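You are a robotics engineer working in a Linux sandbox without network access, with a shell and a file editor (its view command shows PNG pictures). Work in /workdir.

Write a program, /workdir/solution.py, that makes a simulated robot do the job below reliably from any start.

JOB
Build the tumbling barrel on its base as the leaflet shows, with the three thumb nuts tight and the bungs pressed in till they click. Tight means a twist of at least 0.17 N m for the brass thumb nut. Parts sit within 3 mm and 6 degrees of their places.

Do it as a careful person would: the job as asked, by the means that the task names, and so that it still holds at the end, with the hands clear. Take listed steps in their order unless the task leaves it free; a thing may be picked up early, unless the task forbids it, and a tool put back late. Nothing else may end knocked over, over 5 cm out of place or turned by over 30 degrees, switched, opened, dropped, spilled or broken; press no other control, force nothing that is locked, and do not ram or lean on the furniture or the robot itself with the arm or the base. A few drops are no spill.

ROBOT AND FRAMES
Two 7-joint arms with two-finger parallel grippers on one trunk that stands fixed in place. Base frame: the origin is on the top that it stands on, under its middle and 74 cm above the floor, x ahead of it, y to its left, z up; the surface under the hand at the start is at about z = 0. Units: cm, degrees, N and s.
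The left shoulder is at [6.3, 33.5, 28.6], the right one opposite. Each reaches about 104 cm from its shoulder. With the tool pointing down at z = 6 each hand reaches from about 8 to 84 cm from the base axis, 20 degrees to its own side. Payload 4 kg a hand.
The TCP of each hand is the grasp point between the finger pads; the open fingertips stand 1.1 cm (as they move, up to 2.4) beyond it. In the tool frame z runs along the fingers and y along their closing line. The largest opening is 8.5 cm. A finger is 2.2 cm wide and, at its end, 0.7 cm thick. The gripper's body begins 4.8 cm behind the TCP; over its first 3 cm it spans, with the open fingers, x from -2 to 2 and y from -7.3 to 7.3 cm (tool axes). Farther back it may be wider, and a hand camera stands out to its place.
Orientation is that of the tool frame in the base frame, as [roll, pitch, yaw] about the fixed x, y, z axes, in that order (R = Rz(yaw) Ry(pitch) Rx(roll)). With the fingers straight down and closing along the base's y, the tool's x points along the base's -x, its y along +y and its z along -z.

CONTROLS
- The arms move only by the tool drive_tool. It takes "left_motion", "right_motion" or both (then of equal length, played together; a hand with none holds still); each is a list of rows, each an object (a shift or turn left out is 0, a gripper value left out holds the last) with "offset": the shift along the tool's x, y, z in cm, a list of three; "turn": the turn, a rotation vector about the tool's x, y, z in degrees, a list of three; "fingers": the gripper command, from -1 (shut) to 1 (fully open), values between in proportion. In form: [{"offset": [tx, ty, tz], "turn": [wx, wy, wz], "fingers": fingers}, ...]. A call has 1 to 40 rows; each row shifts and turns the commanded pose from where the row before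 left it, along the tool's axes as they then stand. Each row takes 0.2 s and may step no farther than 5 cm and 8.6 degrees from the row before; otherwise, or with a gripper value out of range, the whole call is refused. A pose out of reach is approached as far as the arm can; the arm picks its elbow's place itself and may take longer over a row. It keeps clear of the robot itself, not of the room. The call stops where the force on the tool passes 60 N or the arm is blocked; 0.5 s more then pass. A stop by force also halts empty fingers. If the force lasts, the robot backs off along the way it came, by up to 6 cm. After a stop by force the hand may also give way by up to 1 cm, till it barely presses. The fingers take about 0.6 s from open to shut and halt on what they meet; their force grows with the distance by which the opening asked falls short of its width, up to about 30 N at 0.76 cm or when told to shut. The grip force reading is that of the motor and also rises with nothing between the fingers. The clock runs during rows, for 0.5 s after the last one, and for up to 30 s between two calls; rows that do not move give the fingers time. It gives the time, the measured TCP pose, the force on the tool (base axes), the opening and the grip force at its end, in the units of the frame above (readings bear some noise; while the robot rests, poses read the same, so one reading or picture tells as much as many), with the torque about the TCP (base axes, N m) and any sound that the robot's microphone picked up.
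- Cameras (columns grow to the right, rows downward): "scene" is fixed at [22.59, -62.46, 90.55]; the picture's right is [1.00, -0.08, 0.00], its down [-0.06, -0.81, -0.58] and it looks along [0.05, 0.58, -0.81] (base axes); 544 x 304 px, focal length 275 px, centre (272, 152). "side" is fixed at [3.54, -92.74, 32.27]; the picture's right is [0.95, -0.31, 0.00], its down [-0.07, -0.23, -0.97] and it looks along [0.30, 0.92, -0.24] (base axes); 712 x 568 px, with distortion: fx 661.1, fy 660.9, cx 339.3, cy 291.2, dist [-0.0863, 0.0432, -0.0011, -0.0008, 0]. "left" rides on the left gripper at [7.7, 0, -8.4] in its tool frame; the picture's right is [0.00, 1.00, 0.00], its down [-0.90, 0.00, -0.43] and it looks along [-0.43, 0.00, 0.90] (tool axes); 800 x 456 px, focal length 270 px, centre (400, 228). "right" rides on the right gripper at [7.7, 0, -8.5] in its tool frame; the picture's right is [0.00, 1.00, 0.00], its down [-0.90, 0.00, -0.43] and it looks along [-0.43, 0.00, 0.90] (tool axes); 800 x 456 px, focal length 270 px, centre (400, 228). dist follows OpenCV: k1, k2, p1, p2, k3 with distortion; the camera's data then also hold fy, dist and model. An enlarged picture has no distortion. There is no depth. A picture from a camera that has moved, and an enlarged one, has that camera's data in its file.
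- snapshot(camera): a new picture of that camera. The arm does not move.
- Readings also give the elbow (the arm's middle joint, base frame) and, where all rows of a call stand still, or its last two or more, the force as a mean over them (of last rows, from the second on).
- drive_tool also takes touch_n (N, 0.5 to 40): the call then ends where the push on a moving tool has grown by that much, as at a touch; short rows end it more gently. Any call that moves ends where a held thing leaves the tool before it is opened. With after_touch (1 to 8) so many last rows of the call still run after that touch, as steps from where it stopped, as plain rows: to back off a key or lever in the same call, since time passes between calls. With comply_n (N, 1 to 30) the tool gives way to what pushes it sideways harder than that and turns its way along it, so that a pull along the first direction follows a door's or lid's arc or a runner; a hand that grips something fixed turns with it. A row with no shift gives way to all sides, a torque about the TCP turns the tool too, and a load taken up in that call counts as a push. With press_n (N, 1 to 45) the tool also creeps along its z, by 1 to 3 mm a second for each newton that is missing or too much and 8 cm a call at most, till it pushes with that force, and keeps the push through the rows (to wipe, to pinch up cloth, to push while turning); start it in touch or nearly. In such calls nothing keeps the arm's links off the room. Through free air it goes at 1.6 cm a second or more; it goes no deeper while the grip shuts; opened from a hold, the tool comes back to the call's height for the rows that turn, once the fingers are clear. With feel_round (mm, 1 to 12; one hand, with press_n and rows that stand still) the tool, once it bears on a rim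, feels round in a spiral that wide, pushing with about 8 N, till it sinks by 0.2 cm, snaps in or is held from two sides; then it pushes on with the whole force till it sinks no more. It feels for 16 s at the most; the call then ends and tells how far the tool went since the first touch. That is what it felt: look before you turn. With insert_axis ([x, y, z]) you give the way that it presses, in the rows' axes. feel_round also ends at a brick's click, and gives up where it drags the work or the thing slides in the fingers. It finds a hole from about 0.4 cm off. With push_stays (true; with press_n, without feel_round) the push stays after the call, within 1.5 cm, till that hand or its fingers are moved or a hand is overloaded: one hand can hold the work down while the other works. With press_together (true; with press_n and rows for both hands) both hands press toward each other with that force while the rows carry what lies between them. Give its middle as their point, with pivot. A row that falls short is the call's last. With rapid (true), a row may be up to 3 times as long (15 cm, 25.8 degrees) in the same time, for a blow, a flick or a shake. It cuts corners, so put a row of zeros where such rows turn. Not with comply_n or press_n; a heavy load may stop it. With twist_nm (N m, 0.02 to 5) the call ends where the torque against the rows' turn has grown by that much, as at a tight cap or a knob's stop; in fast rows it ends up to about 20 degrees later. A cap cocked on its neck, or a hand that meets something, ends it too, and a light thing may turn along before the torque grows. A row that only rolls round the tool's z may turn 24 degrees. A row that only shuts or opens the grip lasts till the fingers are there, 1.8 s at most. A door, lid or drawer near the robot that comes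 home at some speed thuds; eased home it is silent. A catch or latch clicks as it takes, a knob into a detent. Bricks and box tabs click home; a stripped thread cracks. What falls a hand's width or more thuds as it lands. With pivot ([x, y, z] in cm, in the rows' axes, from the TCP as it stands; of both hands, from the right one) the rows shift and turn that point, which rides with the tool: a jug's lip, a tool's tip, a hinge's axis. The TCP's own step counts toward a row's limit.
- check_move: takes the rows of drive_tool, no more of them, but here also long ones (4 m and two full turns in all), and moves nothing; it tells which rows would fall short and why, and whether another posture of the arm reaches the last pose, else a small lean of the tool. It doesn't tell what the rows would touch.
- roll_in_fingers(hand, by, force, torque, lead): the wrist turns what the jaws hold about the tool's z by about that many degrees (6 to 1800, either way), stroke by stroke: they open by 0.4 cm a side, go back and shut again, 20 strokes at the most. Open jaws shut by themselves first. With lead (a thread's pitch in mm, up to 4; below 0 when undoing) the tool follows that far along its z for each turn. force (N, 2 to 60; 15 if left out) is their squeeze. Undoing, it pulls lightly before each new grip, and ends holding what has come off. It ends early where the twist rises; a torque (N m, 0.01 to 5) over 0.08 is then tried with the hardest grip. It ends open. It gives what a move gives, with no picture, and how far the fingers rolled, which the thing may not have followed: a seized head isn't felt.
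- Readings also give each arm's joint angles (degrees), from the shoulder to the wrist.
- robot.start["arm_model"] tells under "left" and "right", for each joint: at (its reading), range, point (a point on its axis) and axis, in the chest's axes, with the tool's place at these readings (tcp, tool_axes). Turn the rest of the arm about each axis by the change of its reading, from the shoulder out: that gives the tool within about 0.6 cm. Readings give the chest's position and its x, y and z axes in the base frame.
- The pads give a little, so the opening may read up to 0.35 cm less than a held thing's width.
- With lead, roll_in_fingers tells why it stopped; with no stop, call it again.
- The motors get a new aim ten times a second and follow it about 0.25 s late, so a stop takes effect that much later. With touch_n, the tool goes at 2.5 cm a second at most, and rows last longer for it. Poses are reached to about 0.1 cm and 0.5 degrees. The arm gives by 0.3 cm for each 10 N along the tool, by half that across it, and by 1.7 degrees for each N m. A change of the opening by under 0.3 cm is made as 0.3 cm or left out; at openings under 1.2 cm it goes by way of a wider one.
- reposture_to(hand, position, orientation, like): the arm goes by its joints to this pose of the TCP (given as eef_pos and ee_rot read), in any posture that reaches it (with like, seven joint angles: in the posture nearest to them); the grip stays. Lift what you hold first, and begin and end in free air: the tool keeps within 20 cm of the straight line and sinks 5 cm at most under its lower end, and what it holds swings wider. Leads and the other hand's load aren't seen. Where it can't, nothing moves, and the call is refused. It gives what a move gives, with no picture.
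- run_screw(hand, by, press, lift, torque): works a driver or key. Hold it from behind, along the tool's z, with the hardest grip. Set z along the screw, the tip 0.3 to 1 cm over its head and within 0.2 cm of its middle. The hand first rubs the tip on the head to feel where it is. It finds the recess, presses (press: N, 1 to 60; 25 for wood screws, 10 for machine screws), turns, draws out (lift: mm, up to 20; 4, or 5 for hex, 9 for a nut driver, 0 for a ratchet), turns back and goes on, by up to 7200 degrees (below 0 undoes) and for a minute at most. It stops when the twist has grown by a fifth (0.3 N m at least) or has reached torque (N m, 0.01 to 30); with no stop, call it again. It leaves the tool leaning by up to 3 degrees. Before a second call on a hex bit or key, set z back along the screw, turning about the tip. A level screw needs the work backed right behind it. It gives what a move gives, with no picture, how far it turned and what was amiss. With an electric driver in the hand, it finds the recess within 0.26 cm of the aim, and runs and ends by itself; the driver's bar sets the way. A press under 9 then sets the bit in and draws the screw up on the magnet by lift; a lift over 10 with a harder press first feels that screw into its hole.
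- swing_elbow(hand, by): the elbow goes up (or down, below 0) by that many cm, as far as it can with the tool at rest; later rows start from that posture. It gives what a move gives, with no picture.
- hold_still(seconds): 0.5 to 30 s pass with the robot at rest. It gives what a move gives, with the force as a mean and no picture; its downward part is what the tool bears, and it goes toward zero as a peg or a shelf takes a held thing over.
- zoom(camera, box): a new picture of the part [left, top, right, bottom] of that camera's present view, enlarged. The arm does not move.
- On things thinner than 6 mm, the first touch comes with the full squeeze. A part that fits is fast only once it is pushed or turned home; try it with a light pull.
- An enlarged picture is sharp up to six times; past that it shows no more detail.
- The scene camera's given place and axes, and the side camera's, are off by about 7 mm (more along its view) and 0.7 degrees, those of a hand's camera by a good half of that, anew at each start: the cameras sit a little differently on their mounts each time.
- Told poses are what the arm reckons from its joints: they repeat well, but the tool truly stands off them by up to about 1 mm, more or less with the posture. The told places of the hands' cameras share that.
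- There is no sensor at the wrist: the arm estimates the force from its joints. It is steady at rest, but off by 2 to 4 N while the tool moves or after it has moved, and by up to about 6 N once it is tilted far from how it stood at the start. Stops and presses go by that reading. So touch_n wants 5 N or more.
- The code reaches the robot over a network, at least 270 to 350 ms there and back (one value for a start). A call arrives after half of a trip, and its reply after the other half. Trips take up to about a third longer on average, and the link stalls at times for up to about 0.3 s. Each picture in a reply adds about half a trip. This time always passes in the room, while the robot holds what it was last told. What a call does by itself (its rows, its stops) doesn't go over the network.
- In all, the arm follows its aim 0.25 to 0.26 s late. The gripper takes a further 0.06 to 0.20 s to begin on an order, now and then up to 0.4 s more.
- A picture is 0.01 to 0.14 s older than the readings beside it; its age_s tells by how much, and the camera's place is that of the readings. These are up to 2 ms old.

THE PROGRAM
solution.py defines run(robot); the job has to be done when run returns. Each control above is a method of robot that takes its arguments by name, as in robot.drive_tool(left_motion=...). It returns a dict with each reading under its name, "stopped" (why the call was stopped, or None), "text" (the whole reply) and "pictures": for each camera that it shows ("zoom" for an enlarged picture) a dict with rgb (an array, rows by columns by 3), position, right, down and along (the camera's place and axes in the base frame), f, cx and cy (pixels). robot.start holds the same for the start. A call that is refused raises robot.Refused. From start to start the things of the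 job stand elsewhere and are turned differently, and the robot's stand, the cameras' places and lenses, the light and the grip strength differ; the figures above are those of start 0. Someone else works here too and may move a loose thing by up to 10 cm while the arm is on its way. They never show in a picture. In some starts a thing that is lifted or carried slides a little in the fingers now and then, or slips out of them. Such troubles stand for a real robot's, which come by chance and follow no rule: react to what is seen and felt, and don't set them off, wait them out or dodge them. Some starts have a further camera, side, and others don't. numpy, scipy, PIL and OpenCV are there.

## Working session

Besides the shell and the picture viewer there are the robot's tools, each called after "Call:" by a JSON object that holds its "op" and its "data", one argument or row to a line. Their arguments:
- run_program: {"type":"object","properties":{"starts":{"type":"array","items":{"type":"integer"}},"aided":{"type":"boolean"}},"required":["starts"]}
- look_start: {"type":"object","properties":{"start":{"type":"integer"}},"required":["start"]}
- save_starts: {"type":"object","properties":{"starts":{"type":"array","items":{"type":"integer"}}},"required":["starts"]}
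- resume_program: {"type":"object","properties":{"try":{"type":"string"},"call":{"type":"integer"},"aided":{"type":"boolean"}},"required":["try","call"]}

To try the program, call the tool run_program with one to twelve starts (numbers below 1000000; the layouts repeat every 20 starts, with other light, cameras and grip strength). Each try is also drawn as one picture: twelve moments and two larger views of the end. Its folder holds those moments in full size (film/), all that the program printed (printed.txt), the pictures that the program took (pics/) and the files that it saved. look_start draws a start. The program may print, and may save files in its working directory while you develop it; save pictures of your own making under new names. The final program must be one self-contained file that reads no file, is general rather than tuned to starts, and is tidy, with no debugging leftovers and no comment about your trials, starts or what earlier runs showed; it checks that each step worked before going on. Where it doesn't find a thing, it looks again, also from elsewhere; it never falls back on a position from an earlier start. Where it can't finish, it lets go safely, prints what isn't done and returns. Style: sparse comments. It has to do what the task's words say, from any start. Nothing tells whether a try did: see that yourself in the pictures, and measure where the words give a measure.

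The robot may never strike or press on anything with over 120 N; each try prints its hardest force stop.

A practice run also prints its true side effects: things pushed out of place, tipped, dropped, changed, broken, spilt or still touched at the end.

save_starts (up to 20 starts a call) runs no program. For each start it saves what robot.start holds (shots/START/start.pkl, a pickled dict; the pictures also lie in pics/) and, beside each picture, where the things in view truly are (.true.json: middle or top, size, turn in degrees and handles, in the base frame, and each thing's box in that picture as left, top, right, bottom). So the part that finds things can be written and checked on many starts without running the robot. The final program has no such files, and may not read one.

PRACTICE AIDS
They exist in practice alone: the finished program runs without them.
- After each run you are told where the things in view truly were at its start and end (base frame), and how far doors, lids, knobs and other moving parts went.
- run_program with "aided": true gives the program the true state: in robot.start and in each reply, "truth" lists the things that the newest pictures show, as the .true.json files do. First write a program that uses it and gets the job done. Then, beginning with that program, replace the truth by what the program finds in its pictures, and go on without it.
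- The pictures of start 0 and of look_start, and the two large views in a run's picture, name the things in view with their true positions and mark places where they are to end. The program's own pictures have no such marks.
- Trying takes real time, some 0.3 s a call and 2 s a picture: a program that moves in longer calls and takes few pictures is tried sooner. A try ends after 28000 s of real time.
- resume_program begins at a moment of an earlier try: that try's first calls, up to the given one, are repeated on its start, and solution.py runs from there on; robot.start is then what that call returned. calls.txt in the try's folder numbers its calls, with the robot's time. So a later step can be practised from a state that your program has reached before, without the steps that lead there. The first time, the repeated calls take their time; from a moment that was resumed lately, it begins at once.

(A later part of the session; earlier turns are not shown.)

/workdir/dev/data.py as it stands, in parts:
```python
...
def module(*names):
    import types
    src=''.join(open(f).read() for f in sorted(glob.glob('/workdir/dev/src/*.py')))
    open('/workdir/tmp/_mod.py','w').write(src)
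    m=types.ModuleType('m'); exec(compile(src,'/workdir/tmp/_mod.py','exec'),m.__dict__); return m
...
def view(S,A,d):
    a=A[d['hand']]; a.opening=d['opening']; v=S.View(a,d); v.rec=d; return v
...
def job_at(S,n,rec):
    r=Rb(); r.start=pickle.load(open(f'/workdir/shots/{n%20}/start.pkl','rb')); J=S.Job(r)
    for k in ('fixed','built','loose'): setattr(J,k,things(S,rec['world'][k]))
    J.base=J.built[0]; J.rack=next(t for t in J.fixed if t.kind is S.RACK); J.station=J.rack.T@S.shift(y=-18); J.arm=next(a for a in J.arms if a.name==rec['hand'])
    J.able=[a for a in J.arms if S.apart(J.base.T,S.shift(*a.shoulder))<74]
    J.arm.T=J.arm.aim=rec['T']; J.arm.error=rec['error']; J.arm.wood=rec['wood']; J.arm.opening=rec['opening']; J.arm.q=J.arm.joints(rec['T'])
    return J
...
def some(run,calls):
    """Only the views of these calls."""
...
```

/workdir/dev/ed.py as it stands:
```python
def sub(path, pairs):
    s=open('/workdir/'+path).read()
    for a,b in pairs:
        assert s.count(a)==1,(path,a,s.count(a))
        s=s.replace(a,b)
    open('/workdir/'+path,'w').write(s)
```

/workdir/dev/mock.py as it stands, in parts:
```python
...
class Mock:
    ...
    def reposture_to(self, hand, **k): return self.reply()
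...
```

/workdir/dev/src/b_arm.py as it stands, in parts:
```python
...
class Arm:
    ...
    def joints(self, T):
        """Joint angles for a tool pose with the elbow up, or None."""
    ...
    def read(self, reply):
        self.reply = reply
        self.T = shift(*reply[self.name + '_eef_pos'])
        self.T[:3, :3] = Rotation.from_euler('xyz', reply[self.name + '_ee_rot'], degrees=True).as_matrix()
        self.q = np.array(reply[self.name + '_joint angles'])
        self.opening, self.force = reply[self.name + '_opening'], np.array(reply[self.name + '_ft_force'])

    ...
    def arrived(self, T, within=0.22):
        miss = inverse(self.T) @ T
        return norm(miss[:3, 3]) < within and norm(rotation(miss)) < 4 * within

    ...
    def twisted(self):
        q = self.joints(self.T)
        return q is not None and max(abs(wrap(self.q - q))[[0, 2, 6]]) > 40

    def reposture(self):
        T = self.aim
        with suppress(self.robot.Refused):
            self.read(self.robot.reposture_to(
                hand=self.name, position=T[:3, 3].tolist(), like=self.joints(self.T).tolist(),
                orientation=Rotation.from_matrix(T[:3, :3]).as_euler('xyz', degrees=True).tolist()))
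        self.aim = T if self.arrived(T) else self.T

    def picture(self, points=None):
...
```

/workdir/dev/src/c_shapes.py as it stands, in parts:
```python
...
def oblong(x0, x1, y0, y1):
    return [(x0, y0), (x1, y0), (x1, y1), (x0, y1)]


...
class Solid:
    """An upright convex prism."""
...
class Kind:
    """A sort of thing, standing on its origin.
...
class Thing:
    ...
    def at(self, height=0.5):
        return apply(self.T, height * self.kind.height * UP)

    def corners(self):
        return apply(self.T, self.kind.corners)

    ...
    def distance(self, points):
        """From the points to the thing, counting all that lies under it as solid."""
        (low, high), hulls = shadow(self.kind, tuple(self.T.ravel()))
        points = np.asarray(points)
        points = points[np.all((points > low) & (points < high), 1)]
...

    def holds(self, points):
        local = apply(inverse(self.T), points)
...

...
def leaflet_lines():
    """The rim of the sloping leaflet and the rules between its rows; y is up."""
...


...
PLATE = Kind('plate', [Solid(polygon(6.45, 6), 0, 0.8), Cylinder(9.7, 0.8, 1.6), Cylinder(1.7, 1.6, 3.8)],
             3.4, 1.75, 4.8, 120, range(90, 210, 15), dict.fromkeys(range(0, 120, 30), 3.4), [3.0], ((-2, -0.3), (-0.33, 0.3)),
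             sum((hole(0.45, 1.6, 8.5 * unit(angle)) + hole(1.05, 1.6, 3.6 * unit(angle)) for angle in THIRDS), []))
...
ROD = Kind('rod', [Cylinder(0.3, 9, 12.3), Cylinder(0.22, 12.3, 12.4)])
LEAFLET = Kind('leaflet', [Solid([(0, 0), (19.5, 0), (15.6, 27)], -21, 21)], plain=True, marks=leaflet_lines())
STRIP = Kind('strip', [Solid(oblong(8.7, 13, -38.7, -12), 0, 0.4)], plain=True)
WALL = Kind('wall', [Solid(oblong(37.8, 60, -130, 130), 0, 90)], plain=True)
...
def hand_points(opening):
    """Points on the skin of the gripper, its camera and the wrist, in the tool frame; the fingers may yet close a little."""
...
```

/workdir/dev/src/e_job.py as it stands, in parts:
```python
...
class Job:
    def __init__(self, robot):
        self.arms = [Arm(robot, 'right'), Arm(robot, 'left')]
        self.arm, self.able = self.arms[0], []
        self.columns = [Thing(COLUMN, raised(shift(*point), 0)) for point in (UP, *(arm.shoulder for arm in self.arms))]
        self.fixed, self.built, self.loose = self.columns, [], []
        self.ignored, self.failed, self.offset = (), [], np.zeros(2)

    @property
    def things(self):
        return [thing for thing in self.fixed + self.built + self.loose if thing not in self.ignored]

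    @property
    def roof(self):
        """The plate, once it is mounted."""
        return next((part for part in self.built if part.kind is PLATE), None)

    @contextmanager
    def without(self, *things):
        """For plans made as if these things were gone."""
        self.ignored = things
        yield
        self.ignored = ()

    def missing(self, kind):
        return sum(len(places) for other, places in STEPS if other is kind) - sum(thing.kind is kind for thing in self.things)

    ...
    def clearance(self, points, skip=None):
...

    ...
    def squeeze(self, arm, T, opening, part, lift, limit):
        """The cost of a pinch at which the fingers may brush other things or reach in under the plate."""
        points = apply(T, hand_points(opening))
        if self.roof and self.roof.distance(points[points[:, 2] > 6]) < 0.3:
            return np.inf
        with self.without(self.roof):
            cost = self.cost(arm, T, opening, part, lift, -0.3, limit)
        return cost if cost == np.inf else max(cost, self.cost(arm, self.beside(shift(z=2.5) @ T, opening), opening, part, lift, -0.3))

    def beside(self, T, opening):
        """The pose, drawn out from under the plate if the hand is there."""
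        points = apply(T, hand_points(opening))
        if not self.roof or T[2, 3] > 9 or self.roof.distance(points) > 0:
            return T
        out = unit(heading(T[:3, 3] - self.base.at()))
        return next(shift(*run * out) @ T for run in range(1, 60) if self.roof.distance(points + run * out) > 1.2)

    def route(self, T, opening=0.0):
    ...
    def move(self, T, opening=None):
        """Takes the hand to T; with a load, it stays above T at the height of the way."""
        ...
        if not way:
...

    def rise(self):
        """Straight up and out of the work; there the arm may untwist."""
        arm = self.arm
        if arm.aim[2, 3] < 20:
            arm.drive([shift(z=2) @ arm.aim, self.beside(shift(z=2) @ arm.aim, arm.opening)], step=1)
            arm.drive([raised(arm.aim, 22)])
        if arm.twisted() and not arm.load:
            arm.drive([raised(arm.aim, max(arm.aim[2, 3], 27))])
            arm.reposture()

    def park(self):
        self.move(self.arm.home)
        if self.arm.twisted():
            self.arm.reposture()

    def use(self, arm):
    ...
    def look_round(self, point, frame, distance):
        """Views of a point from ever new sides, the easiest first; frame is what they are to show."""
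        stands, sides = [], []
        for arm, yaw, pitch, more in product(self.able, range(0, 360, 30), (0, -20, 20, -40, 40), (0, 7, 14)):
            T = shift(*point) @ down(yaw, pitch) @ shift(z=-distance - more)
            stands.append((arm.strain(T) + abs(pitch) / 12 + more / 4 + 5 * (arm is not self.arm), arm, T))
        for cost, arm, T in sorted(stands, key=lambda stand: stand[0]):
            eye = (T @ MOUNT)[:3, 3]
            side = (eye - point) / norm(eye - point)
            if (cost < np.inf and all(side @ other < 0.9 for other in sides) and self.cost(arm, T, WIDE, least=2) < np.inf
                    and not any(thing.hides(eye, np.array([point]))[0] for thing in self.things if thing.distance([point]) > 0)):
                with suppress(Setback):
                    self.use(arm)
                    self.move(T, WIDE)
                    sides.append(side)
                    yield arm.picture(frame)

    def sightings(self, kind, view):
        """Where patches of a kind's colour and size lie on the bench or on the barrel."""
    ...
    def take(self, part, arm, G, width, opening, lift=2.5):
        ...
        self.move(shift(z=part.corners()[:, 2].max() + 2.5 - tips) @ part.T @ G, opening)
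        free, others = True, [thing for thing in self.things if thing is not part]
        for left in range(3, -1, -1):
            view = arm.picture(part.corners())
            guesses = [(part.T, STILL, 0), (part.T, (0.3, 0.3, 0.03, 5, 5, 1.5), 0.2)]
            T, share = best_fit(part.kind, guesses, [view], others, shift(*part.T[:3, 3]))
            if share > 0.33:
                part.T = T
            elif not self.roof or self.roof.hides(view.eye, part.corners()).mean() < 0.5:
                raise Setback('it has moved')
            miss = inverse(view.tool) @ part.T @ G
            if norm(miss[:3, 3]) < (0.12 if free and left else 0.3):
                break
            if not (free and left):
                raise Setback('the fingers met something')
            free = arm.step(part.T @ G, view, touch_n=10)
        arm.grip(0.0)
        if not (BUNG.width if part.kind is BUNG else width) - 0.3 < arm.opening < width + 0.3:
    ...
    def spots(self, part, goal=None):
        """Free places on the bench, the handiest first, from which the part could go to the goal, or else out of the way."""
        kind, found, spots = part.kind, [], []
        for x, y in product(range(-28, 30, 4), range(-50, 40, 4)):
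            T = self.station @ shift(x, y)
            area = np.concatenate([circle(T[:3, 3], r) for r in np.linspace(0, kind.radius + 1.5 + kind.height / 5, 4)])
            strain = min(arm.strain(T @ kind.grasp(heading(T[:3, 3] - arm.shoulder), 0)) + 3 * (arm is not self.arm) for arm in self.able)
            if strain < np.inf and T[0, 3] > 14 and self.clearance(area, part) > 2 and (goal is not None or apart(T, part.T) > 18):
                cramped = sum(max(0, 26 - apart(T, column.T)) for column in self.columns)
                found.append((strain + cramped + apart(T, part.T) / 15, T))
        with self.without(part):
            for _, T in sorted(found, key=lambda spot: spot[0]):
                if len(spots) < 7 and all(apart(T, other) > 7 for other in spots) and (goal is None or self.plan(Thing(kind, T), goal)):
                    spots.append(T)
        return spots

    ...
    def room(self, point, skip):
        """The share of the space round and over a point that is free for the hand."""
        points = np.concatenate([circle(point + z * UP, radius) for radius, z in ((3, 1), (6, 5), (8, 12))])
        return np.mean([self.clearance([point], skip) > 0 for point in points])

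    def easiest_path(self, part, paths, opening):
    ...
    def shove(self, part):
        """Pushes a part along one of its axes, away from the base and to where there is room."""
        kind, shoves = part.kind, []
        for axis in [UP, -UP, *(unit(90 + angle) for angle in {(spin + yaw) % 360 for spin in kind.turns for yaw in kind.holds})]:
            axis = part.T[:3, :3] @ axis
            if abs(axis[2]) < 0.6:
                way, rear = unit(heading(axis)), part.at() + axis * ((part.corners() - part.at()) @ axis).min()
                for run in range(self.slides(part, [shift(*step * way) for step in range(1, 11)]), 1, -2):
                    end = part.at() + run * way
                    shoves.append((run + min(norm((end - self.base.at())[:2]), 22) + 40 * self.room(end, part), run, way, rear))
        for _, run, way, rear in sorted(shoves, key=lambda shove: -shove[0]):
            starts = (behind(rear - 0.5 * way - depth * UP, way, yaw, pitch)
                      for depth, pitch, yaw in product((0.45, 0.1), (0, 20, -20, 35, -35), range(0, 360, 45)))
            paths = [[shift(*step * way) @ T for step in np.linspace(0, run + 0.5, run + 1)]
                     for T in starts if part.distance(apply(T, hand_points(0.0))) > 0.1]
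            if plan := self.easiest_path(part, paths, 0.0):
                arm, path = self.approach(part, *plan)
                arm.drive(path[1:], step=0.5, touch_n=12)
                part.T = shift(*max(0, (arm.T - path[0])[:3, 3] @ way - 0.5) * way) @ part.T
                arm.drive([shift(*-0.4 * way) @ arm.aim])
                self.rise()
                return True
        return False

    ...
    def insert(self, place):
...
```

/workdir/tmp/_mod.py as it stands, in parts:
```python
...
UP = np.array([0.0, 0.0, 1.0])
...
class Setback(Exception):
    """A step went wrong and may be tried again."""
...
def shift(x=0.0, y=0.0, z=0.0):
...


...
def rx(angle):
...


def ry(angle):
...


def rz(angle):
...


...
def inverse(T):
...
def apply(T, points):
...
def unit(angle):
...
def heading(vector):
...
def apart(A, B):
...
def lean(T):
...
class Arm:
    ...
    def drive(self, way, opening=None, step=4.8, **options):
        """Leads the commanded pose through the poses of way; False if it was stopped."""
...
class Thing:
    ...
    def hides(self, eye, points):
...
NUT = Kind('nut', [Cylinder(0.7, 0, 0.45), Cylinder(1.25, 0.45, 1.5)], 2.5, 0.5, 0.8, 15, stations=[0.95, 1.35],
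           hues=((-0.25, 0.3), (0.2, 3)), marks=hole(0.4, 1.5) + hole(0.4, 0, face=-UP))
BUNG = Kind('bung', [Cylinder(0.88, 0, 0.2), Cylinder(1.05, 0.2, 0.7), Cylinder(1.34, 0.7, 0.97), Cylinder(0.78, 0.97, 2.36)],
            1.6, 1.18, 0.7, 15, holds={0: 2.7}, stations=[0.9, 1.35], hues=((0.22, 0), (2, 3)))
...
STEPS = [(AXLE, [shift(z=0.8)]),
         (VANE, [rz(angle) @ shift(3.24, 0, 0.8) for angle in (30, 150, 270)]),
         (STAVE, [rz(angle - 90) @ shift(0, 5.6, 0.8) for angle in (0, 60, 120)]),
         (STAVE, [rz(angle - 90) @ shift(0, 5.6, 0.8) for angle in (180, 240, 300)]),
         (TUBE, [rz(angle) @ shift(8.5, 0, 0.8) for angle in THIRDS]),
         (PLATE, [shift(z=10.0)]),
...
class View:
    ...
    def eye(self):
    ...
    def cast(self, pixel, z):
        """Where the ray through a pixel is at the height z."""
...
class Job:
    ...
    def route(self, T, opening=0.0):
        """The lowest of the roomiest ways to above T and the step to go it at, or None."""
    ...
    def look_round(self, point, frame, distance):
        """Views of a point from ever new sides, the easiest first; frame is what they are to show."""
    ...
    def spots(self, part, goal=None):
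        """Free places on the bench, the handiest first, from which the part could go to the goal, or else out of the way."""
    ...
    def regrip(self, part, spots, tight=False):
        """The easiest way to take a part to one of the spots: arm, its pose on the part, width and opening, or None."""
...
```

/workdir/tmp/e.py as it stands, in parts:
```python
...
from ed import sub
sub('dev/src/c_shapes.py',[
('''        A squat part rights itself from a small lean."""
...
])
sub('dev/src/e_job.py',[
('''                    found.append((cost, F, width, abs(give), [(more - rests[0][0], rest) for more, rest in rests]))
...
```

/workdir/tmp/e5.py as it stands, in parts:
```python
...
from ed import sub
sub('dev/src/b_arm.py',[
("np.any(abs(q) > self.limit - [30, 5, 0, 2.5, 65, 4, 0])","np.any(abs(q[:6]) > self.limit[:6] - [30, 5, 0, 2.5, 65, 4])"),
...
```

```bash
cd /workdir && python3 - <<'E'
import sys; sys.path.insert(0,'dev')
from ed import sub
sub('dev/src/b_arm.py',[
("""    def reposture(self):
        T = self.aim
        with suppress(self.robot.Refused):
            self.read(self.robot.reposture_to(
                hand=self.name, position=T[:3, 3].tolist(), like=self.joints(self.T).tolist(),
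                orientation=Rotation.from_matrix(T[:3, :3]).as_euler('xyz', degrees=True).tolist()))
        self.aim = T if self.arrived(T) else self.T
""","""    def untwist(self):
        if self.twisted():
            T = self.aim
            with suppress(self.robot.Refused):
                self.read(self.robot.reposture_to(
                    hand=self.name, position=T[:3, 3].tolist(), like=self.joints(self.T).tolist(),
                    orientation=Rotation.from_matrix(T[:3, :3]).as_euler('xyz', degrees=True).tolist()))
            self.aim = T if self.arrived(T) else self.T
""")])
sub('dev/src/e_job.py',[
("""            arm.reposture()

    def park(self):
        self.move(self.arm.home)
        if self.arm.twisted():
            self.arm.reposture()
""","""            arm.untwist()

    def park(self):
        self.move(self.arm.home)
        self.arm.untwist()
"""),
("""                cramped = sum(max(0, 26 - apart(T, column.T)) for column in self.columns)
""","""                cramped = sum(max(0, 26 - apart(T, column.T)) for column in self.columns) + 20 * (1 - self.room(T[:3, 3], part))
"""),
("""        return np.mean([self.clearance([point], skip) > 0 for point in points])
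""","""        return 1 - np.any([thing.hides(point + 200 * UP, points) for thing in self.things if thing is not skip], 0).mean()
"""),
("""        kind, shoves = part.kind, []
        for axis in [UP, -UP, *(unit(90 + angle) for angle in {(spin + yaw) % 360 for spin in kind.turns for yaw in kind.holds})]:
            axis = part.T[:3, :3] @ axis
""","""        kind, shoves = part.kind, []
        for axis in [UP, -UP, *(unit(90 + angle) for angle in {(spin + yaw) % 360 for spin in kind.turns for yaw in kind.holds})]:
            axis = (self.station if kind in (NUT, BUNG) else part.T)[:3, :3] @ axis
"""),
])
E
grep -n "reposture" dev/*.py | head; ls runs | tail -8; cat dev/data.py; ls runs/054_start27 runs/054_start27/pics | head -20
```

```text
dev/core0.py:92:        return s.take(s.r.reposture_to(hand=s.n,position=[float(v) for v in p],orientation=[float(v) for v in Rot.from_matrix(R).as_euler('xyz',degrees=True)],like=[float(v) for v in q]),'jump'+str(np.round(q)))
dev/dbg.py:6:    for name in ('drive_tool', 'reposture_to', 'roll_in_fingers', 'snapshot', 'zoom', 'hold_still'):
dev/mock.py:79:    def reposture_to(self, hand, **k): return self.reply()
dev/x1.py:12:    if L.twisted(): L.reposture(L.home)
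dev/x1.py:16:        if R.twisted(): R.reposture(T)
dev/x2.py:36:                if other.twisted(): other.reposture(other.home)
dev/x2.py:67:            if arm.twisted(): arm.reposture(raised(P, 20))
dev/x3.py:36:                if other.twisted(): other.reposture(other.home)
dev/x4.py:36:                if other.twisted(): other.reposture(other.home)
mock_14
mock_16
mock_2
mock_3
mock_4
mock_5
mock_7
mock_9
import pickle,glob,sys,numpy as np,cv2
sys.path.insert(0,'/workdir')
np.set_printoptions(suppress=True,precision=2,linewidth=200)
def recs(run):
    out=[]
    with open(glob.glob('/workdir/runs/'+run)[0]+'/views.pkl','rb') as f:
        while True:
            try: d=pickle.load(f)
            except EOFError: break
            d['rgb']=cv2.imdecode(d['png'],1)[:,:,::-1].copy(); out.append(d)
    return out
def module(*names):
    import types
    src=''.join(open(f).read() for f in sorted(glob.glob('/workdir/dev/src/*.py')))
    open('/workdir/tmp/_mod.py','w').write(src)
    m=types.ModuleType('m'); exec(compile(src,'/workdir/tmp/_mod.py','exec'),m.__dict__); return m
class Rb: pass
def arms(S,n=0):
    r=Rb(); r.start=pickle.load(open(f'/workdir/shots/{n%20}/start.pkl','rb'))
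    return {h:S.Arm(r,h) for h in ('left','right')}
def view(S,A,d):
    a=A[d['hand']]; a.opening=d['opening']; v=S.View(a,d); v.rec=d; return v
def grid(ims,cols,out,scale=1):
    ims=[cv2.resize(np.clip(i,0,255).astype(np.uint8),None,fx=scale,fy=scale,interpolation=cv2.INTER_AREA if scale<1 else cv2.INTER_CUBIC) for i in ims]
    h=max(i.shape[0] for i in ims); w=max(i.shape[1] for i in ims)
    M=np.zeros(((len(ims)+cols-1)//cols*h,cols*w,3),np.uint8)
    for k,i in enumerate(ims): M[k//cols*h:k//cols*h+i.shape[0],k%cols*w:k%cols*w+i.shape[1]]=i if i.ndim==3 else i[...,None]
    cv2.imwrite('/workdir/tmp/'+out,M[:,:,::-1])
LAY={0:(0,0),1:(5,-30),2:(0,-65),3:(0,-10),4:(0,-25),5:(5,0),6:(5,-10),7:(5,-20),8:(0,-10),9:(0,-25),10:(5,-5),11:(5,0),12:(5,-10),13:(5,10),14:(5,-20),15:(5,-10),16:(-5,-10),17:(5,-10),18:(0,-25),19:(5,-10)}
def trueB(n): return np.array([31.5+LAY[n%20][0],LAY[n%20][1],0.])
def draw(v,things,others=(),col=(0,255,0),im=None):
    im=np.clip(v.rgb,0,255).astype(np.uint8).copy() if im is None else im
    for t in things:
        p,d=v.outline(t,[o for o in others if o is not t])
        for x,y in v.project(p@t.T[:3,:3].T+t.T[:3,3]): cv2.circle(im,(int(x*16),int(y*16)),20,col,-1,cv2.LINE_AA,4)
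    return im
def kinds(S): return {k.name:k for k in vars(S).values() if isinstance(k,S.Kind)}
def things(S,l):
    K=kinds(S); K['mast']=K['shoulder']=K['column']; K['fittings']=K['strip']; return [S.Thing(K[n],T) for n,T in l]
def job_at(S,n,rec):
    r=Rb(); r.start=pickle.load(open(f'/workdir/shots/{n%20}/start.pkl','rb')); J=S.Job(r)
    for k in ('fixed','built','loose'): setattr(J,k,things(S,rec['world'][k]))
    J.base=J.built[0]; J.rack=next(t for t in J.fixed if t.kind is S.RACK); J.station=J.rack.T@S.shift(y=-18); J.arm=next(a for a in J.arms if a.name==rec['hand'])
    J.able=[a for a in J.arms if S.apart(J.base.T,S.shift(*a.shoulder))<74]
    J.arm.T=J.arm.aim=rec['T']; J.arm.error=rec['error']; J.arm.wood=rec['wood']; J.arm.opening=rec['opening']; J.arm.q=J.arm.joints(rec['T'])
    return J
def fits(run):
    out=[]
    with open(glob.glob('/workdir/runs/'+run)[0]+'/fits.pkl','rb') as f:
        while True:
            try: out.append(pickle.load(f))
            except EOFError: return out
def some(run,calls):
    """Only the views of these calls."""
    out={}
    with open(glob.glob('/workdir/runs/'+run)[0]+'/views.pkl','rb') as f:
        while len(out)<len(set(calls)):
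            try: d=pickle.load(f)
            except EOFError: break
            if d['call'] in calls: d['rgb']=cv2.imdecode(d['png'],1)[:,:,::-1].copy(); out[d['call']]=d
    return out
runs/054_start27:
calls.txt
film
film.png
fits.pkl
log.txt
pics
printed.txt
solution.py
views.pkl

runs/054_start27/pics:
000_left.json
000_left.png
000_right.json
000_right.png
000_scene.json
000_scene.png
000_side.json
000_side.png
```

```bash
cd /workdir && cat dev/dbg.py; cat dev/seq.py; python3 dev/seq.py '054*' | cut -c1-900; ls /tmp/*.png /workdir/*.png 2>/dev/null | tail
```

```text
import pickle as _pk, time as _time, traceback as _tb
np.set_printoptions(suppress=True, precision=2, linewidth=250)
_TRUTH, _CALLS, _TAG, _JOB = [None], [0], [''], [None]
def _wrap(robot):
    for name in ('drive_tool', 'reposture_to', 'roll_in_fingers', 'snapshot', 'zoom', 'hold_still'):
        def make(f, name):
            def g(**kw):
                r = f(**kw)
                _CALLS[0] += 1
                if 'truth' in r: _TRUTH[0] = r['truth']
                if 'clock' in r and name not in ('snapshot', 'zoom'):
                    h = kw.get('hand') or ('left' if 'left_motion' in kw else 'right')
                    extra = [l[:110] for l in r['text'].split('\n') if not l.startswith(('left_', 'right_', 'chest', 'clock', 'left joints', 'right joints', 'truth', 'head pan', 'stops so far'))]
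                    opts = {k: v for k, v in kw.items() if k not in ('insert_axis', 'left_motion', 'right_motion', 'hand', 'position', 'orientation', 'like')}
                    _log('  #%d %.0f %s %s' % (_CALLS[0], r['clock'], h[0], name[:5]), len(kw.get(h + '_motion', [])), opts or '', np.array(r[h + '_eef_pos']), np.array(r[h + '_ee_rot']), 'F', np.array(r[h + '_ft_force']), 'op', r[h + '_opening'], 'q', np.round(r[h + '_joint angles']).astype(int), extra or '', r.get('stopped') or '')
                return r
            return g
        setattr(robot, name, make(getattr(robot, name), name))
def _log(*a):
    with open('log.txt', 'a') as f: print(*a, file=f)
def _dump(name, d):
    with open(name, 'ab') as f: _pk.dump(d, f)
_vi = View.__init__
def _vinit(self, arm, picture):
    _vi(self, arm, picture)
    d = {k: v for k, v in picture.items() if k != 'rgb'}
    job = _JOB[0]
    d.update(png=cv2.imencode('.jpg', np.asarray(picture['rgb'])[:, :, ::-1], [cv2.IMWRITE_JPEG_QUALITY, 96, cv2.IMWRITE_JPEG_SAMPLING_FACTOR, cv2.IMWRITE_JPEG_SAMPLING_FACTOR_444])[1],
             hand=arm.name, opening=arm.opening, tag=_TAG[0], truth=_TRUTH[0], call=_CALLS[0], error=arm.error, T=arm.T, holds=list(arm.holds) if arm.load else None, load=(arm.load.kind.name, arm.load.T) if arm.load else None, wood=arm.wood,
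             world={k: [(t.kind.name, t.T) for t in getattr(job, k)] for k in ('fixed', 'built', 'loose')} if job else None)
    self.call = _CALLS[0]
    _dump('views.pkl', d)
View.__init__ = _vinit
def _pose(T): return '%s yaw %.1f lean %.1f' % (T[:3, 3], heading(T[:, 0]), lean(T))
def _true(kind, T):
    if not _TRUTH[0]: return ''
    c = apply(T, [0, 0, kind.height / 2])
    t = min((t for t in _TRUTH[0] if kind.name in t['name']), key=lambda t: norm(np.array(t['centre']) - c), default=None)
    return 'ERR %s tilt %s' % (c - t['centre'], t['tilt']) if t and norm(np.array(t['centre']) - c) < 4 else ''
_fit, _best, _depth = fit, ranked_fits, [0]
def fit(thing, views, spread, others=(), pivot=None):
    T, share = _fit(thing, views, spread, others, pivot)
    _dump('fits.pkl', dict(calls=[v.call for v in views], kind=thing.kind.name, T0=thing.T, spread=spread, T=T, share=share, pivot=pivot, tag=_TAG[0], errors=[v.arm.error for v in views],
                           others=[(o.kind.name, o.T) for o in others if o is not thing]))
    if _depth[0]: _SH.append(share)
    elif _TAG[0] != 'calibrate': _log('    fit', [v.call for v in views], _TAG[0], thing.kind.name, '%.2f' % share, _pose(T), 'moved', T[:3, 3] - thing.T[:3, 3], _true(thing.kind, T))
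    return T, share
_SH = []
def ranked_fits(kind, guesses, views, others, pivot=None):
    _depth[0] += 1; _SH.clear()
    out = _best(kind, guesses, views, others, pivot); T, share = out[0] if out else (None, 0.0)
    _depth[0] -= 1
    _log('    best', [v.call for v in views], _TAG[0], kind.name, '%.2f' % share, np.array(_SH[:8]), *([_pose(T), 'moved', T[:3, 3] - guesses[0][0][:3, 3], _true(kind, T)] if guesses else []))
    return out
def _trace(name):
    f = getattr(Job, name)
    def g(self, *a, **k):
        old, _TAG[0], _JOB[0] = _TAG[0], name, self
        show = lambda x: x.name if isinstance(x, (Kind, Arm)) else x.kind.name + ' ' + _pose(x.T) if isinstance(x, Thing) else _pose(x) if isinstance(x, np.ndarray) and x.shape == (4, 4) else ''
        if name not in ('watch',): _log('>' if name != 'mount' else '=====', name, *map(show, a), 'cpu %.0f' % _time.process_time())
        try:
            r = f(self, *a, **k)
            if name == 'calibrate': _log('  error', self.arm.error[:3, 3], rotation(self.arm.error), 'base', _pose(self.base.T), self.arm.wood, r)
            if name in ('examine', 'restage', 'shove', 'tip_up'): _log('  ->', name, bool(r), 'cpu %.0f' % _time.process_time())
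            if name == 'survey': _log('  loose', [(t.kind.name, t.T[:2, 3].round(1).tolist()) for t in self.loose[13:]])
            if name == 'watch': _log('  watch off', (r[0].tool @ self.arm.load.T)[:3, 3] - r[1][:3, 3], 'rot', rotation(r[0].tool @ self.arm.load.T @ inverse(r[1])))
            return r
        except (Setback, Trouble) as e:
            _log('!!!', name, type(e).__name__, e); raise
        finally:
            _TAG[0] = old
    setattr(Job, name, g)
for _n in ('survey', 'calibrate', 'measure_rack', 'examine', 'take', 'restage', 'put_down', 'watch', 'insert', 'settle', 'fasten', 'check', 'mount', 'shove', 'tip_up', 'approach'):
    if hasattr(Job, _n): _trace(_n)
_search = Job.search
def _s(self, kind, points):
    _log('> search', kind.name, points, 'cpu %.0f' % _time.process_time()); _TAG[0] = 'search'
    yield from _search(self, kind, points)
Job.search = _s
_run = run
def run(robot):
    _wrap(robot)
    try:
        _run(robot)
    finally:
        if _TRUTH[0]: _log('ALL', [(t['name'][-5:], t['centre'], t['tilt']) for t in _TRUTH[0]])
import sys,glob,re
for run in sorted(glob.glob('/workdir/runs/'+sys.argv[1])):
    print('##',run.split('/')[-1]); ev=[]; call=0
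    for l in open(run+'/log.txt'):
        if m:=re.match(r'  #(\d+)',l): call=m[1]; continue
        if l.startswith('DROPPED'): e='\n DROP@%s'%call
        elif l.startswith('ENDS'): e='E'
        elif l.startswith('!!!') and not l.startswith(('!!! mount','!!! restage','!!! insert')): e='!'+' '.join(l.split()[3:]).replace('it slipped out of the fingers','slip').replace('the ','').replace('it ','')
        elif l.startswith('> search'): e='S'
        elif l.startswith(('> take','> shove')): w=re.search(r'(take|shove) (\w+) (\[.*?\]) yaw \S+ lean (\S+)',l); e='%s@%s(%s,%.0f)'%({'take':'T','shove':'SH'}[w[1]],call,re.sub(r'\s+',',',re.sub(r'\.\d*','',w[3]).strip('[ ]')),float(w[4]))
        elif l.startswith('  -> examine False'): e='x'
        elif l.startswith('  -> restage False'): e='noplan'
        elif l.startswith('> put_down'): e='P'
        elif l.startswith('GAVE UP'): e='GAVE-UP:'+l[8:70].strip()
        else: continue
        if ev and ev[-1][0]==e: ev[-1][1]+=1
        else: ev.append([e,1])
    print(' '.join(e+('*%d'%n if n>1 else '') for e,n in ev))
## 054_start21
T@39(55,-71,-0,0) 
 DROP@50 S T@57(51,-45,-0,0) 
 DROP@70 S noplan T@82(39,-55,-0,0) 
 DROP@93 S*19 T@253(61,-56,0,0) 
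 DROP@264 S T@271(51,-44,-0,0) 
 DROP@283 S noplan S*18 noplan*2 S*19 SH@613(51,-41,1,113) T@613(49,-35,-0,0) P noplan*2 S*9 x S*10 SH@831(66,-53,1,114) noplan GAVE-UP:no bung is within reach
## 054_start23
T@34(44,-12,-0,0) 
 DROP@46 S noplan T@60(35,-47,-0,0) 
 DROP@74 S E T@85(41,2,1,114) !has moved E T@98(41,2,1,114) P T@119(51,-47,1,113) P T@138(59,-48,-0,0) 
 DROP@152 S*19 x S*4 T@936(26,-54,-0,0) GAVE-UP:enough P
## 054_start27
T@36(49,-31,0,13) P T@55(60,-50,-0,0) 
 DROP@66 S*19 T@229(54,-64,-0,0) 
 DROP@240 S T@247(69,-49,-0,0) P T@270(64,-49,-0,1) 
 DROP@281 S*19 T@442(40,-55,-0,0) GAVE-UP:enough P
## 054_start34
T@41(56,-63,-0,0) 
 DROP@52 S*14 T@167(22,-21,-0,0) 
 DROP@182
## 054_start35
T@35(57,-40,-0,0) 
 DROP@46 S noplan T@58(49,-48,0,17) P T@78(56,-47,-0,0) 
 DROP@89 S E T@100(47,-3,1,114) P T@119(56,-39,1,114) P T@140(56,-40,-0,0) 
 DROP@152 S T@161(42,-29,-0,0) 
 DROP@172 S E T@179(53,-40,1,114) P E T@198(56,-40,1,113) P E T@220(56,-39,1,113) P E T@240(56,-39,1,113) P E T@259(57,-39,1,113) P E T@280(57,-39,1,113) P E T@299(56,-39,1,113) P E T@320(57,-39,1,113) P E T@339(57,-39,1,113) !slip S T@354(59,-35,-0,0) P T@373(60,-39,-0,0) GAVE-UP:enough P
## 054_start36
T@35(39,-20,-0,0) 
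 DROP@46 S T@58(56,-37,-0,0) !there is no clear way T@65(56,-37,-0,0) 
 DROP@76 S E T@83(39,-8,1,114) P T@102(46,19,1,113) P T@121(54,-40,0,0) !has moved x S T@142(49,-36,-0,0) 
 DROP@153 S*2 T@172(41,3,-0,0) 
 DROP@183 S T@192(60,-41,-0,0) !there is no clear way T@199(60,-41,-0,0) P T@220(54,-40,-0,0) 
 DROP@231 S T@242(29,-50,-0,0) GAVE-UP:enough P
```

```bash
cd /workdir && ls -t tmp/*.png | head -5; ls -t dev/*.py | head -8; cat $(ls -t dev/*.py | head -1); grep -n "ALL\|GAVE" runs/054_start*/log.txt | cut -c1-600
```

```text
tmp/a.png
tmp/b.png
tmp/s.png
tmp/e.png
tmp/d.png
dev/seq.py
dev/ends.py
dev/p2.py
dev/p1.py
dev/q3.py
dev/q4.py
dev/r4.py
dev/r3.py
import sys,glob,re
for run in sorted(glob.glob('/workdir/runs/'+sys.argv[1])):
    print('##',run.split('/')[-1]); ev=[]; call=0
    for l in open(run+'/log.txt'):
        if m:=re.match(r'  #(\d+)',l): call=m[1]; continue
        if l.startswith('DROPPED'): e='\n DROP@%s'%call
        elif l.startswith('ENDS'): e='E'
        elif l.startswith('!!!') and not l.startswith(('!!! mount','!!! restage','!!! insert')): e='!'+' '.join(l.split()[3:]).replace('it slipped out of the fingers','slip').replace('the ','').replace('it ','')
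        elif l.startswith('> search'): e='S'
        elif l.startswith(('> take','> shove')): w=re.search(r'(take|shove) (\w+) (\[.*?\]) yaw \S+ lean (\S+)',l); e='%s@%s(%s,%.0f)'%({'take':'T','shove':'SH'}[w[1]],call,re.sub(r'\s+',',',re.sub(r'\.\d*','',w[3]).strip('[ ]')),float(w[4]))
        elif l.startswith('  -> examine False'): e='x'
        elif l.startswith('  -> restage False'): e='noplan'
        elif l.startswith('> put_down'): e='P'
        elif l.startswith('GAVE UP'): e='GAVE-UP:'+l[8:70].strip()
        else: continue
        if ev and ev[-1][0]==e: ev[-1][1]+=1
        else: ev.append([e,1])
    print(' '.join(e+('*%d'%n if n>1 else '') for e,n in ev))
runs/054_start21/log.txt:644:GAVE UP no bung is within reach
runs/054_start23/log.txt:913:GAVE UP enough
runs/054_start27/log.txt:350:GAVE UP enough
runs/054_start35/log.txt:459:GAVE UP enough
runs/054_start36/log.txt:274:GAVE UP enough
```

View /workdir/tmp/a.png

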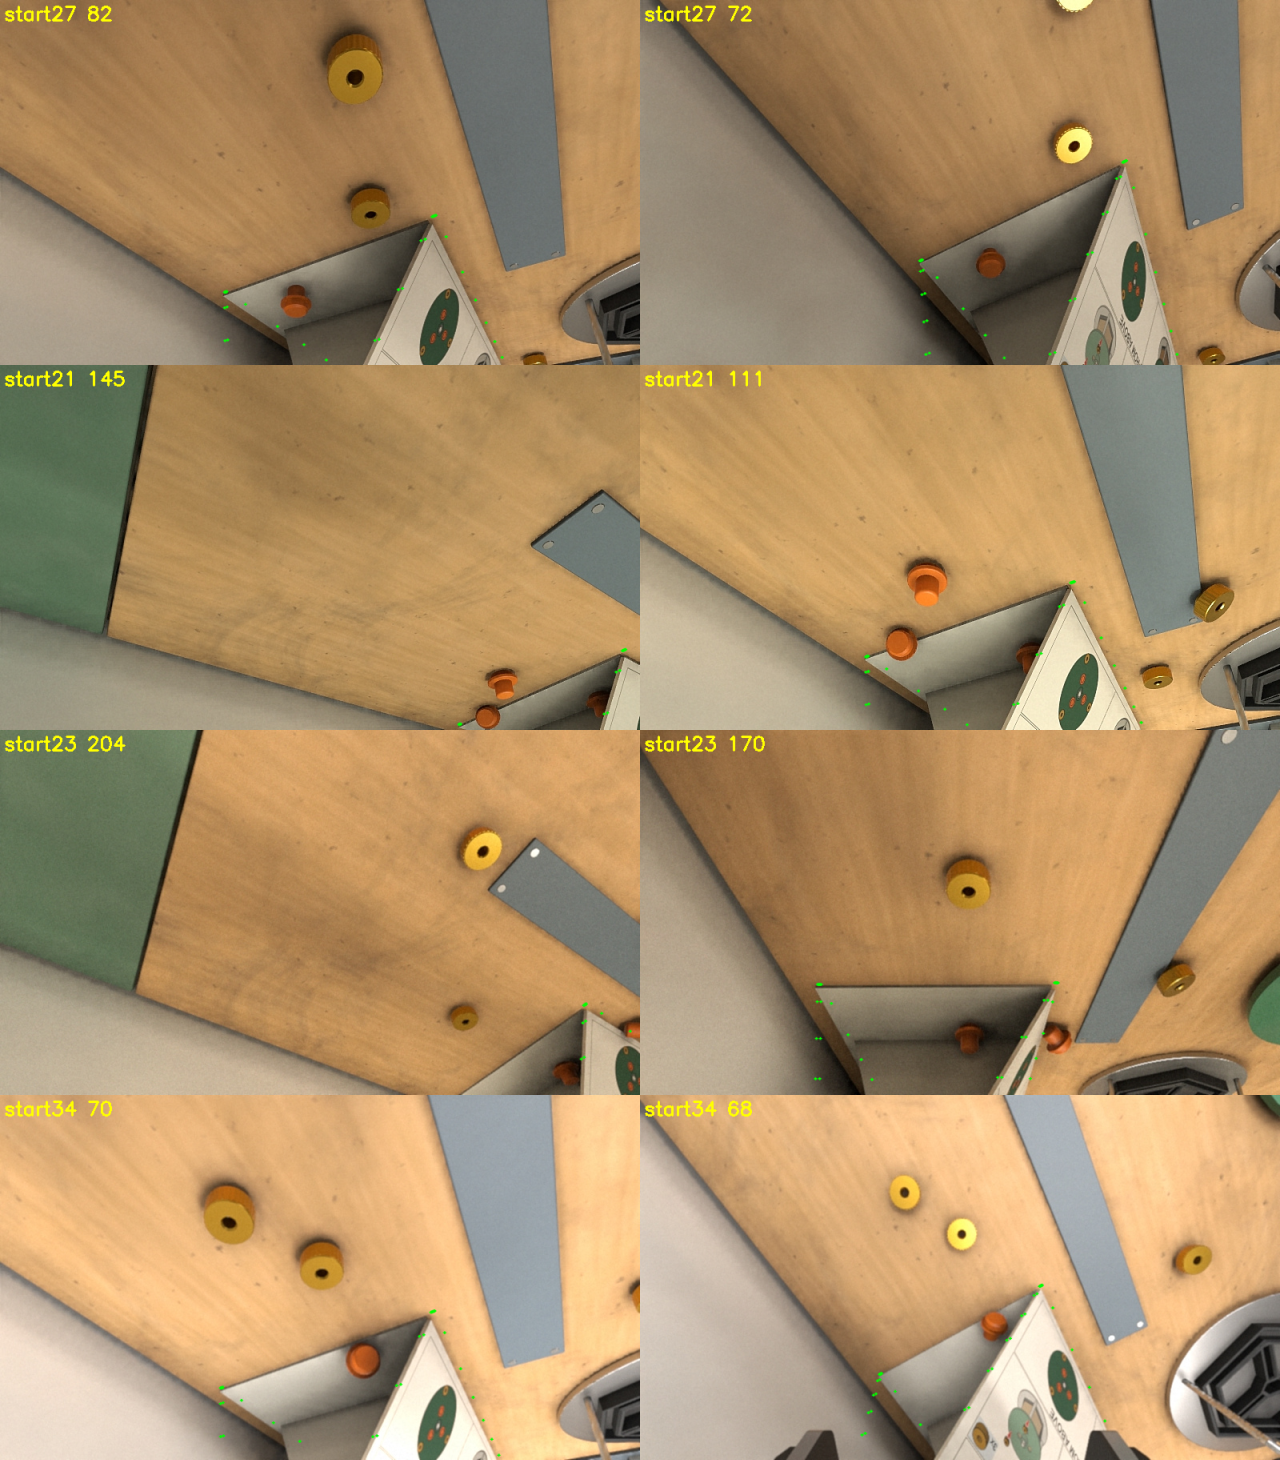

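```bash
cd /workdir && cat > dev/t1.py <<'E'
from data import *
S=module()
for run,call,pts in (('054_start23',170,[(816-640,987-730),(1055-640,988-730),(850-640,1040-730),(1025-640,1040-730),(968-640,1036-730)]),
                     ('054_start27',82,[(224,295),(433,222),(285,330),(395,300),(296,295)]),
                     ('054_start21',111,[(866-640,657-365),(1072-640,586-365),(926-640,694-365),(1020-640,669-365),(1028-640,655-365)]),
                     ('054_start34',70,[(221,1390-1095),(431,1317-1095),(281,1425-1095),(385,1395-1095),(364,1355-1095)])):
    d=some(run,[call])[call]; J=job_at(S,int(run[9:]),d); v=S.View(J.arm,d); L=J.fixed[4]
    print(run,[S.apply(S.inverse(L.T),v.cast(np.array(p)*1.25,0.3)).round(1) for p in pts])
print(S.inverse(J.station)@L.T)
E
cd dev && python3 t1.py
```

```text
054_start23 [array([19.5,  0.5, 21.2]), array([ 0.3,  0.5, 20.9]), array([19. ,  0.4, 12.7]), array([ 1.7,  0.4, 12.5]), array([ 7.4,  0.4, 13.4])]
054_start27 [array([19.5,  0.3, 21. ]), array([ 0.3,  0.4, 20.8]), array([18.7,  0.3, 12.4]), array([ 6.4,  0.3, 12.3]), array([13.8,  0.3, 17.7])]
054_start21 [array([19.2,  0.2, 21.2]), array([ 0.2,  0.4, 21. ]), array([18.7,  0.2, 12.4]), array([ 7.9,  0.3, 12.2]), array([ 6.3,  0.3, 14.2])]
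054_start34 [array([19.4,  0.3, 21. ]), array([ 0.3,  0.3, 20.9]), array([18.5,  0.3, 12.6]), array([ 6.9,  0.3, 12.8]), array([ 6.1,  0.3, 19.3])]
[[ 1.   -0.    0.   16.41]
 [ 0.   -0.   -1.   -0.02]
 [ 0.    1.   -0.    0.  ]
 [ 0.    0.    0.    1.  ]]
```

```bash
cd /workdir && mkdir -p bak/src12 && cp dev/src/* bak/src12/ && python3 - <<'E'
import sys; sys.path.insert(0,'dev')
from ed import sub
sub('dev/src/c_shapes.py',[
("""LEAFLET = Kind('leaflet', [Solid([(0, 0), (19.5, 0), (15.6, 27)], -21, 21)], plain=True, marks=leaflet_lines())
""","""LEAFLET = Kind('leaflet', [Solid([(0, 0), (1.2, 0), (16.5, 26.5), (15.6, 27)], -21.3, 21.3), Solid(oblong(0, 19.5, 0, 0.3), -21, 21),
                           Solid([(0, 0), (19.5, 0), (15.6, 27)], -12.7, 12.7)], plain=True, marks=leaflet_lines())
""")])
sub('dev/src/e_job.py',[
("""    @contextmanager
""","""    @property
    def covers(self):
        \"\"\"What a part may come to lie under.\"\"\"
        return [thing for thing in self.fixed + self.built if thing.kind in (PLATE, LEAFLET)]

    @contextmanager
"""),
("""or reach in under the plate.\"\"\"""","""or reach in under a cover.\"\"\""""),
("""        with self.without(self.roof):
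            cost = self.cost(arm, T, opening, part, lift, -0.3, limit)
        return cost if cost == np.inf else max(cost, self.cost(arm, self.beside(shift(z=2.5) @ T, opening), opening, part, lift, -0.3))
""","""        with self.without(*self.covers):
            cost = self.cost(arm, T, opening, part, lift, -0.3, limit)
        if cost == np.inf or any(self.leaflet.holds(points + z * UP).any() for z in (0, 1.7, 3.4, 5.1)):
            return np.inf
        return max(cost, self.cost(arm, self.beside(shift(z=2.5) @ T, opening), opening, part, lift, -0.3))
"""),
("""        \"\"\"The pose, drawn out from under the plate if the hand is there.\"\"\"
        points = apply(T, hand_points(opening))
        if not self.roof or T[2, 3] > 9 or self.roof.distance(points) > 0:
            return T
        out = unit(heading(T[:3, 3] - self.base.at()))
        return next(shift(*run * out) @ T for run in range(1, 60) if self.roof.distance(points + run * out) > 1.2)
""","""        \"\"\"The pose, drawn out from under a cover if the hand is there.\"\"\"
        points = apply(T, hand_points(opening))
        for cover in self.covers:
            if T[2, 3] < 10 and cover.distance(points) <= 0:
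                out = T[:3, 3] - cover.T[:3, 3]
                out = unit(heading(out if cover.kind is PLATE else cover.T[:3, 2] * (out @ cover.T[:3, 2])))
                return next(shift(*run * out) @ T for run in range(1, 99) if cover.distance(points + run * out) > 1.2)
        return T
"""),
("""            arm.drive([shift(z=2) @ arm.aim, self.beside(shift(z=2) @ arm.aim, arm.opening)], step=1)
""","""            loose = shift(z=2) @ arm.aim if arm.aim[2, 3] < 5 else arm.aim
            out = self.beside(loose, arm.opening)
            arm.drive([loose, out, shift(z=2) @ out], step=1)
"""),
("""        stands, sides = [], []
""","""        stands, sides = [], []
        screens = [thing for thing in self.things if thing.distance([point]) > 0 or thing is self.leaflet and not thing.holds([point])[0]]
"""),
("""for thing in self.things if thing.distance([point]) > 0)):
                with""","""for thing in screens)):
                with"""),
("""            elif not self.roof or self.roof.hides(view.eye, part.corners()).mean() < 0.5:
""","""            elif all(cover.hides(view.eye, part.corners()).mean() < 0.5 for cover in self.covers):
"""),
])
E
cat > dev/t2.py <<'E'
from data import *
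import time
S=module()
def fix(J):
    J.columns=J.fixed[:3]; J.leaflet=J.fixed[4]
for run,a,b in (('054_start23',152,215),('054_start27',66,110),('054_start27',281,330),('054_start21',93,150),('054_start34',52,100)):
    print(run)
    for call,d in some(run,range(a,b)).items():
        J=job_at(S,int(run[9:]),d); fix(J); v=S.View(J.arm,d); L=J.leaflet
        pts=[S.apply(S.inverse(L.T),p).round(1).tolist() for p in J.sightings(S.BUNG,v) if L.distance([p])<0.5]
        if pts: print('  ',call,pts)
E
cd dev && time python3 t2.py
```

```text
054_start23
   170 [[7.3, 1.5, 15.0]]
   204 [[7.3, 1.5, 15.0]]
054_start27
   70 [[13.2, 1.4, 18.5]]
   72 [[13.3, 1.4, 18.3]]
   74 [[13.6, 1.4, 18.3]]
   80 [[13.4, 1.4, 18.4]]
   82 [[13.6, 1.4, 18.1]]
   100 [[13.5, 1.4, 18.6]]
   104 [[13.7, 1.4, 18.5]]
054_start27
   285 [[13.1, 1.4, 18.5]]
   287 [[13.3, 1.4, 18.4]]
   289 [[13.5, 1.4, 18.1], [9.6, 1.4, 14.9]]
   295 [[13.4, 1.4, 18.4]]
   297 [[13.6, 1.4, 18.1], [9.6, 1.4, 14.8]]
   316 [[13.5, 1.4, 18.7]]
   320 [[13.7, 1.4, 18.5]]
054_start21
054_start34
   58 [[5.9, 1.4, 20.1]]
   64 [[6.0, 1.4, 20.3]]
   68 [[5.9, 1.4, 20.2]]
   70 [[5.9, 1.4, 20.1]]
   74 [[6.1, 1.4, 20.5]]
   88 [[6.2, 1.4, 20.8]]
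   98 [[5.9, 1.4, 20.0]]
real	0m5.961s
user	0m5.334s
sys	0m0.771s
```

```bash
cd /workdir && cat > dev/t3.py <<'E'
from data import *
import time,itertools
S=module(); run,call=sys.argv[1],int(sys.argv[2])
d=next(iter(some(run,range(call,call+3)).values())); J=job_at(S,int(run[9:]),d); J.columns=J.fixed[:3]; J.leaflet=L=J.fixed[4]
J.loose=[t for t in J.loose if L.distance([t.at()])>2.9 and t.kind in (S.NUT,S.BUNG,S.PLATE)]
goal=J.base.T@S.STEPS[-1][1][0]; rng=np.random.default_rng(0)
def stands(point,distance):
    n=[0]; J.use=lambda a:None; J.move=lambda T,o: None if J.route(T,o) else (_ for _ in ()).throw(S.Setback())
    for a in J.arms: a.picture=lambda f:None
    return len(list(itertools.islice(J.look_round(point,None,distance),4)))
for z in (14.3,17,19.5):
    row=[]
    for x in (4.5,7,10,14,17):
        p=S.apply(L.T,[x,0.3,z]); cell=''; t=time.time()
        for name,R in (('u',np.eye(4)),('f',S.rx(180)),('l',S.rz(rng.uniform(0,360))@S.ry(114))):
            part=S.Thing(S.BUNG,S.shift(*p)@R@S.shift(z=-1.18)); part.T=S.shift(z=0.3-part.corners()[:,2].min())@part.T
            if name=='u': cell+='v%d '%stands(p+1.3*S.UP,9.3)
            J.loose.append(part); spots=J.spots(part,goal)
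            plan=J.regrip(part,spots); tight=not plan and J.regrip(part,spots,True)
            cell+=name+('+' if plan else 'T%02d'%(180-S.lean(part.T@tight[1])) if tight else '---')+' '
            J.loose.remove(part)
        row.append(cell+'%2.0fs'%(time.time()-t))
    print(z,' | '.join(row),flush=True)
E
cd dev && (timeout 400 python3 t3.py 054_start27 70 > ../tmp/t3a.txt 2>&1 & timeout 400 python3 t3.py 054_start23 168 > ../tmp/t3b.txt 2>&1; wait); cat ../tmp/t3a.txt ../tmp/t3b.txt
```

```text
14.3 v0 u--- f--- l--- 21s | v1 u--- f--- l--- 19s | v1 u--- f--- l--- 20s | v1 u--- f--- l--- 21s | v2 u--- f--- l--- 19s
17 v1 u--- f--- l--- 17s | v2 u--- f--- l--- 21s | v2 u--- f--- l--- 21s | v2 u--- f--- l--- 19s | v2 u--- f--- l--- 14s
19.5 v3 u--- f--- l--- 23s | v4 u--- f--- l--- 18s | v4 uT59 fT59 l--- 20s | v3 uT45 fT59 l--- 21s | v2 uT59 fT59 l--- 18s
14.3 v0 u--- f--- l--- 26s | v1 u--- f--- l--- 24s | v1 u--- f--- l--- 23s | v1 u--- f--- l--- 20s | v2 u--- f--- l--- 25s
17 v1 u--- f--- l--- 28s | v2 u--- f--- l--- 25s | v2 u--- f--- l--- 21s | v2 u--- f--- l--- 19s | v2 u--- f--- l--- 17s
19.5 v3 u--- f--- l--- 26s | v4 u--- f--- l--- 26s | v4 uT45 fT45 lT41 24s | v2 uT45 fT45 l--- 20s | v2 uT59 f--- l--- 19s
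```

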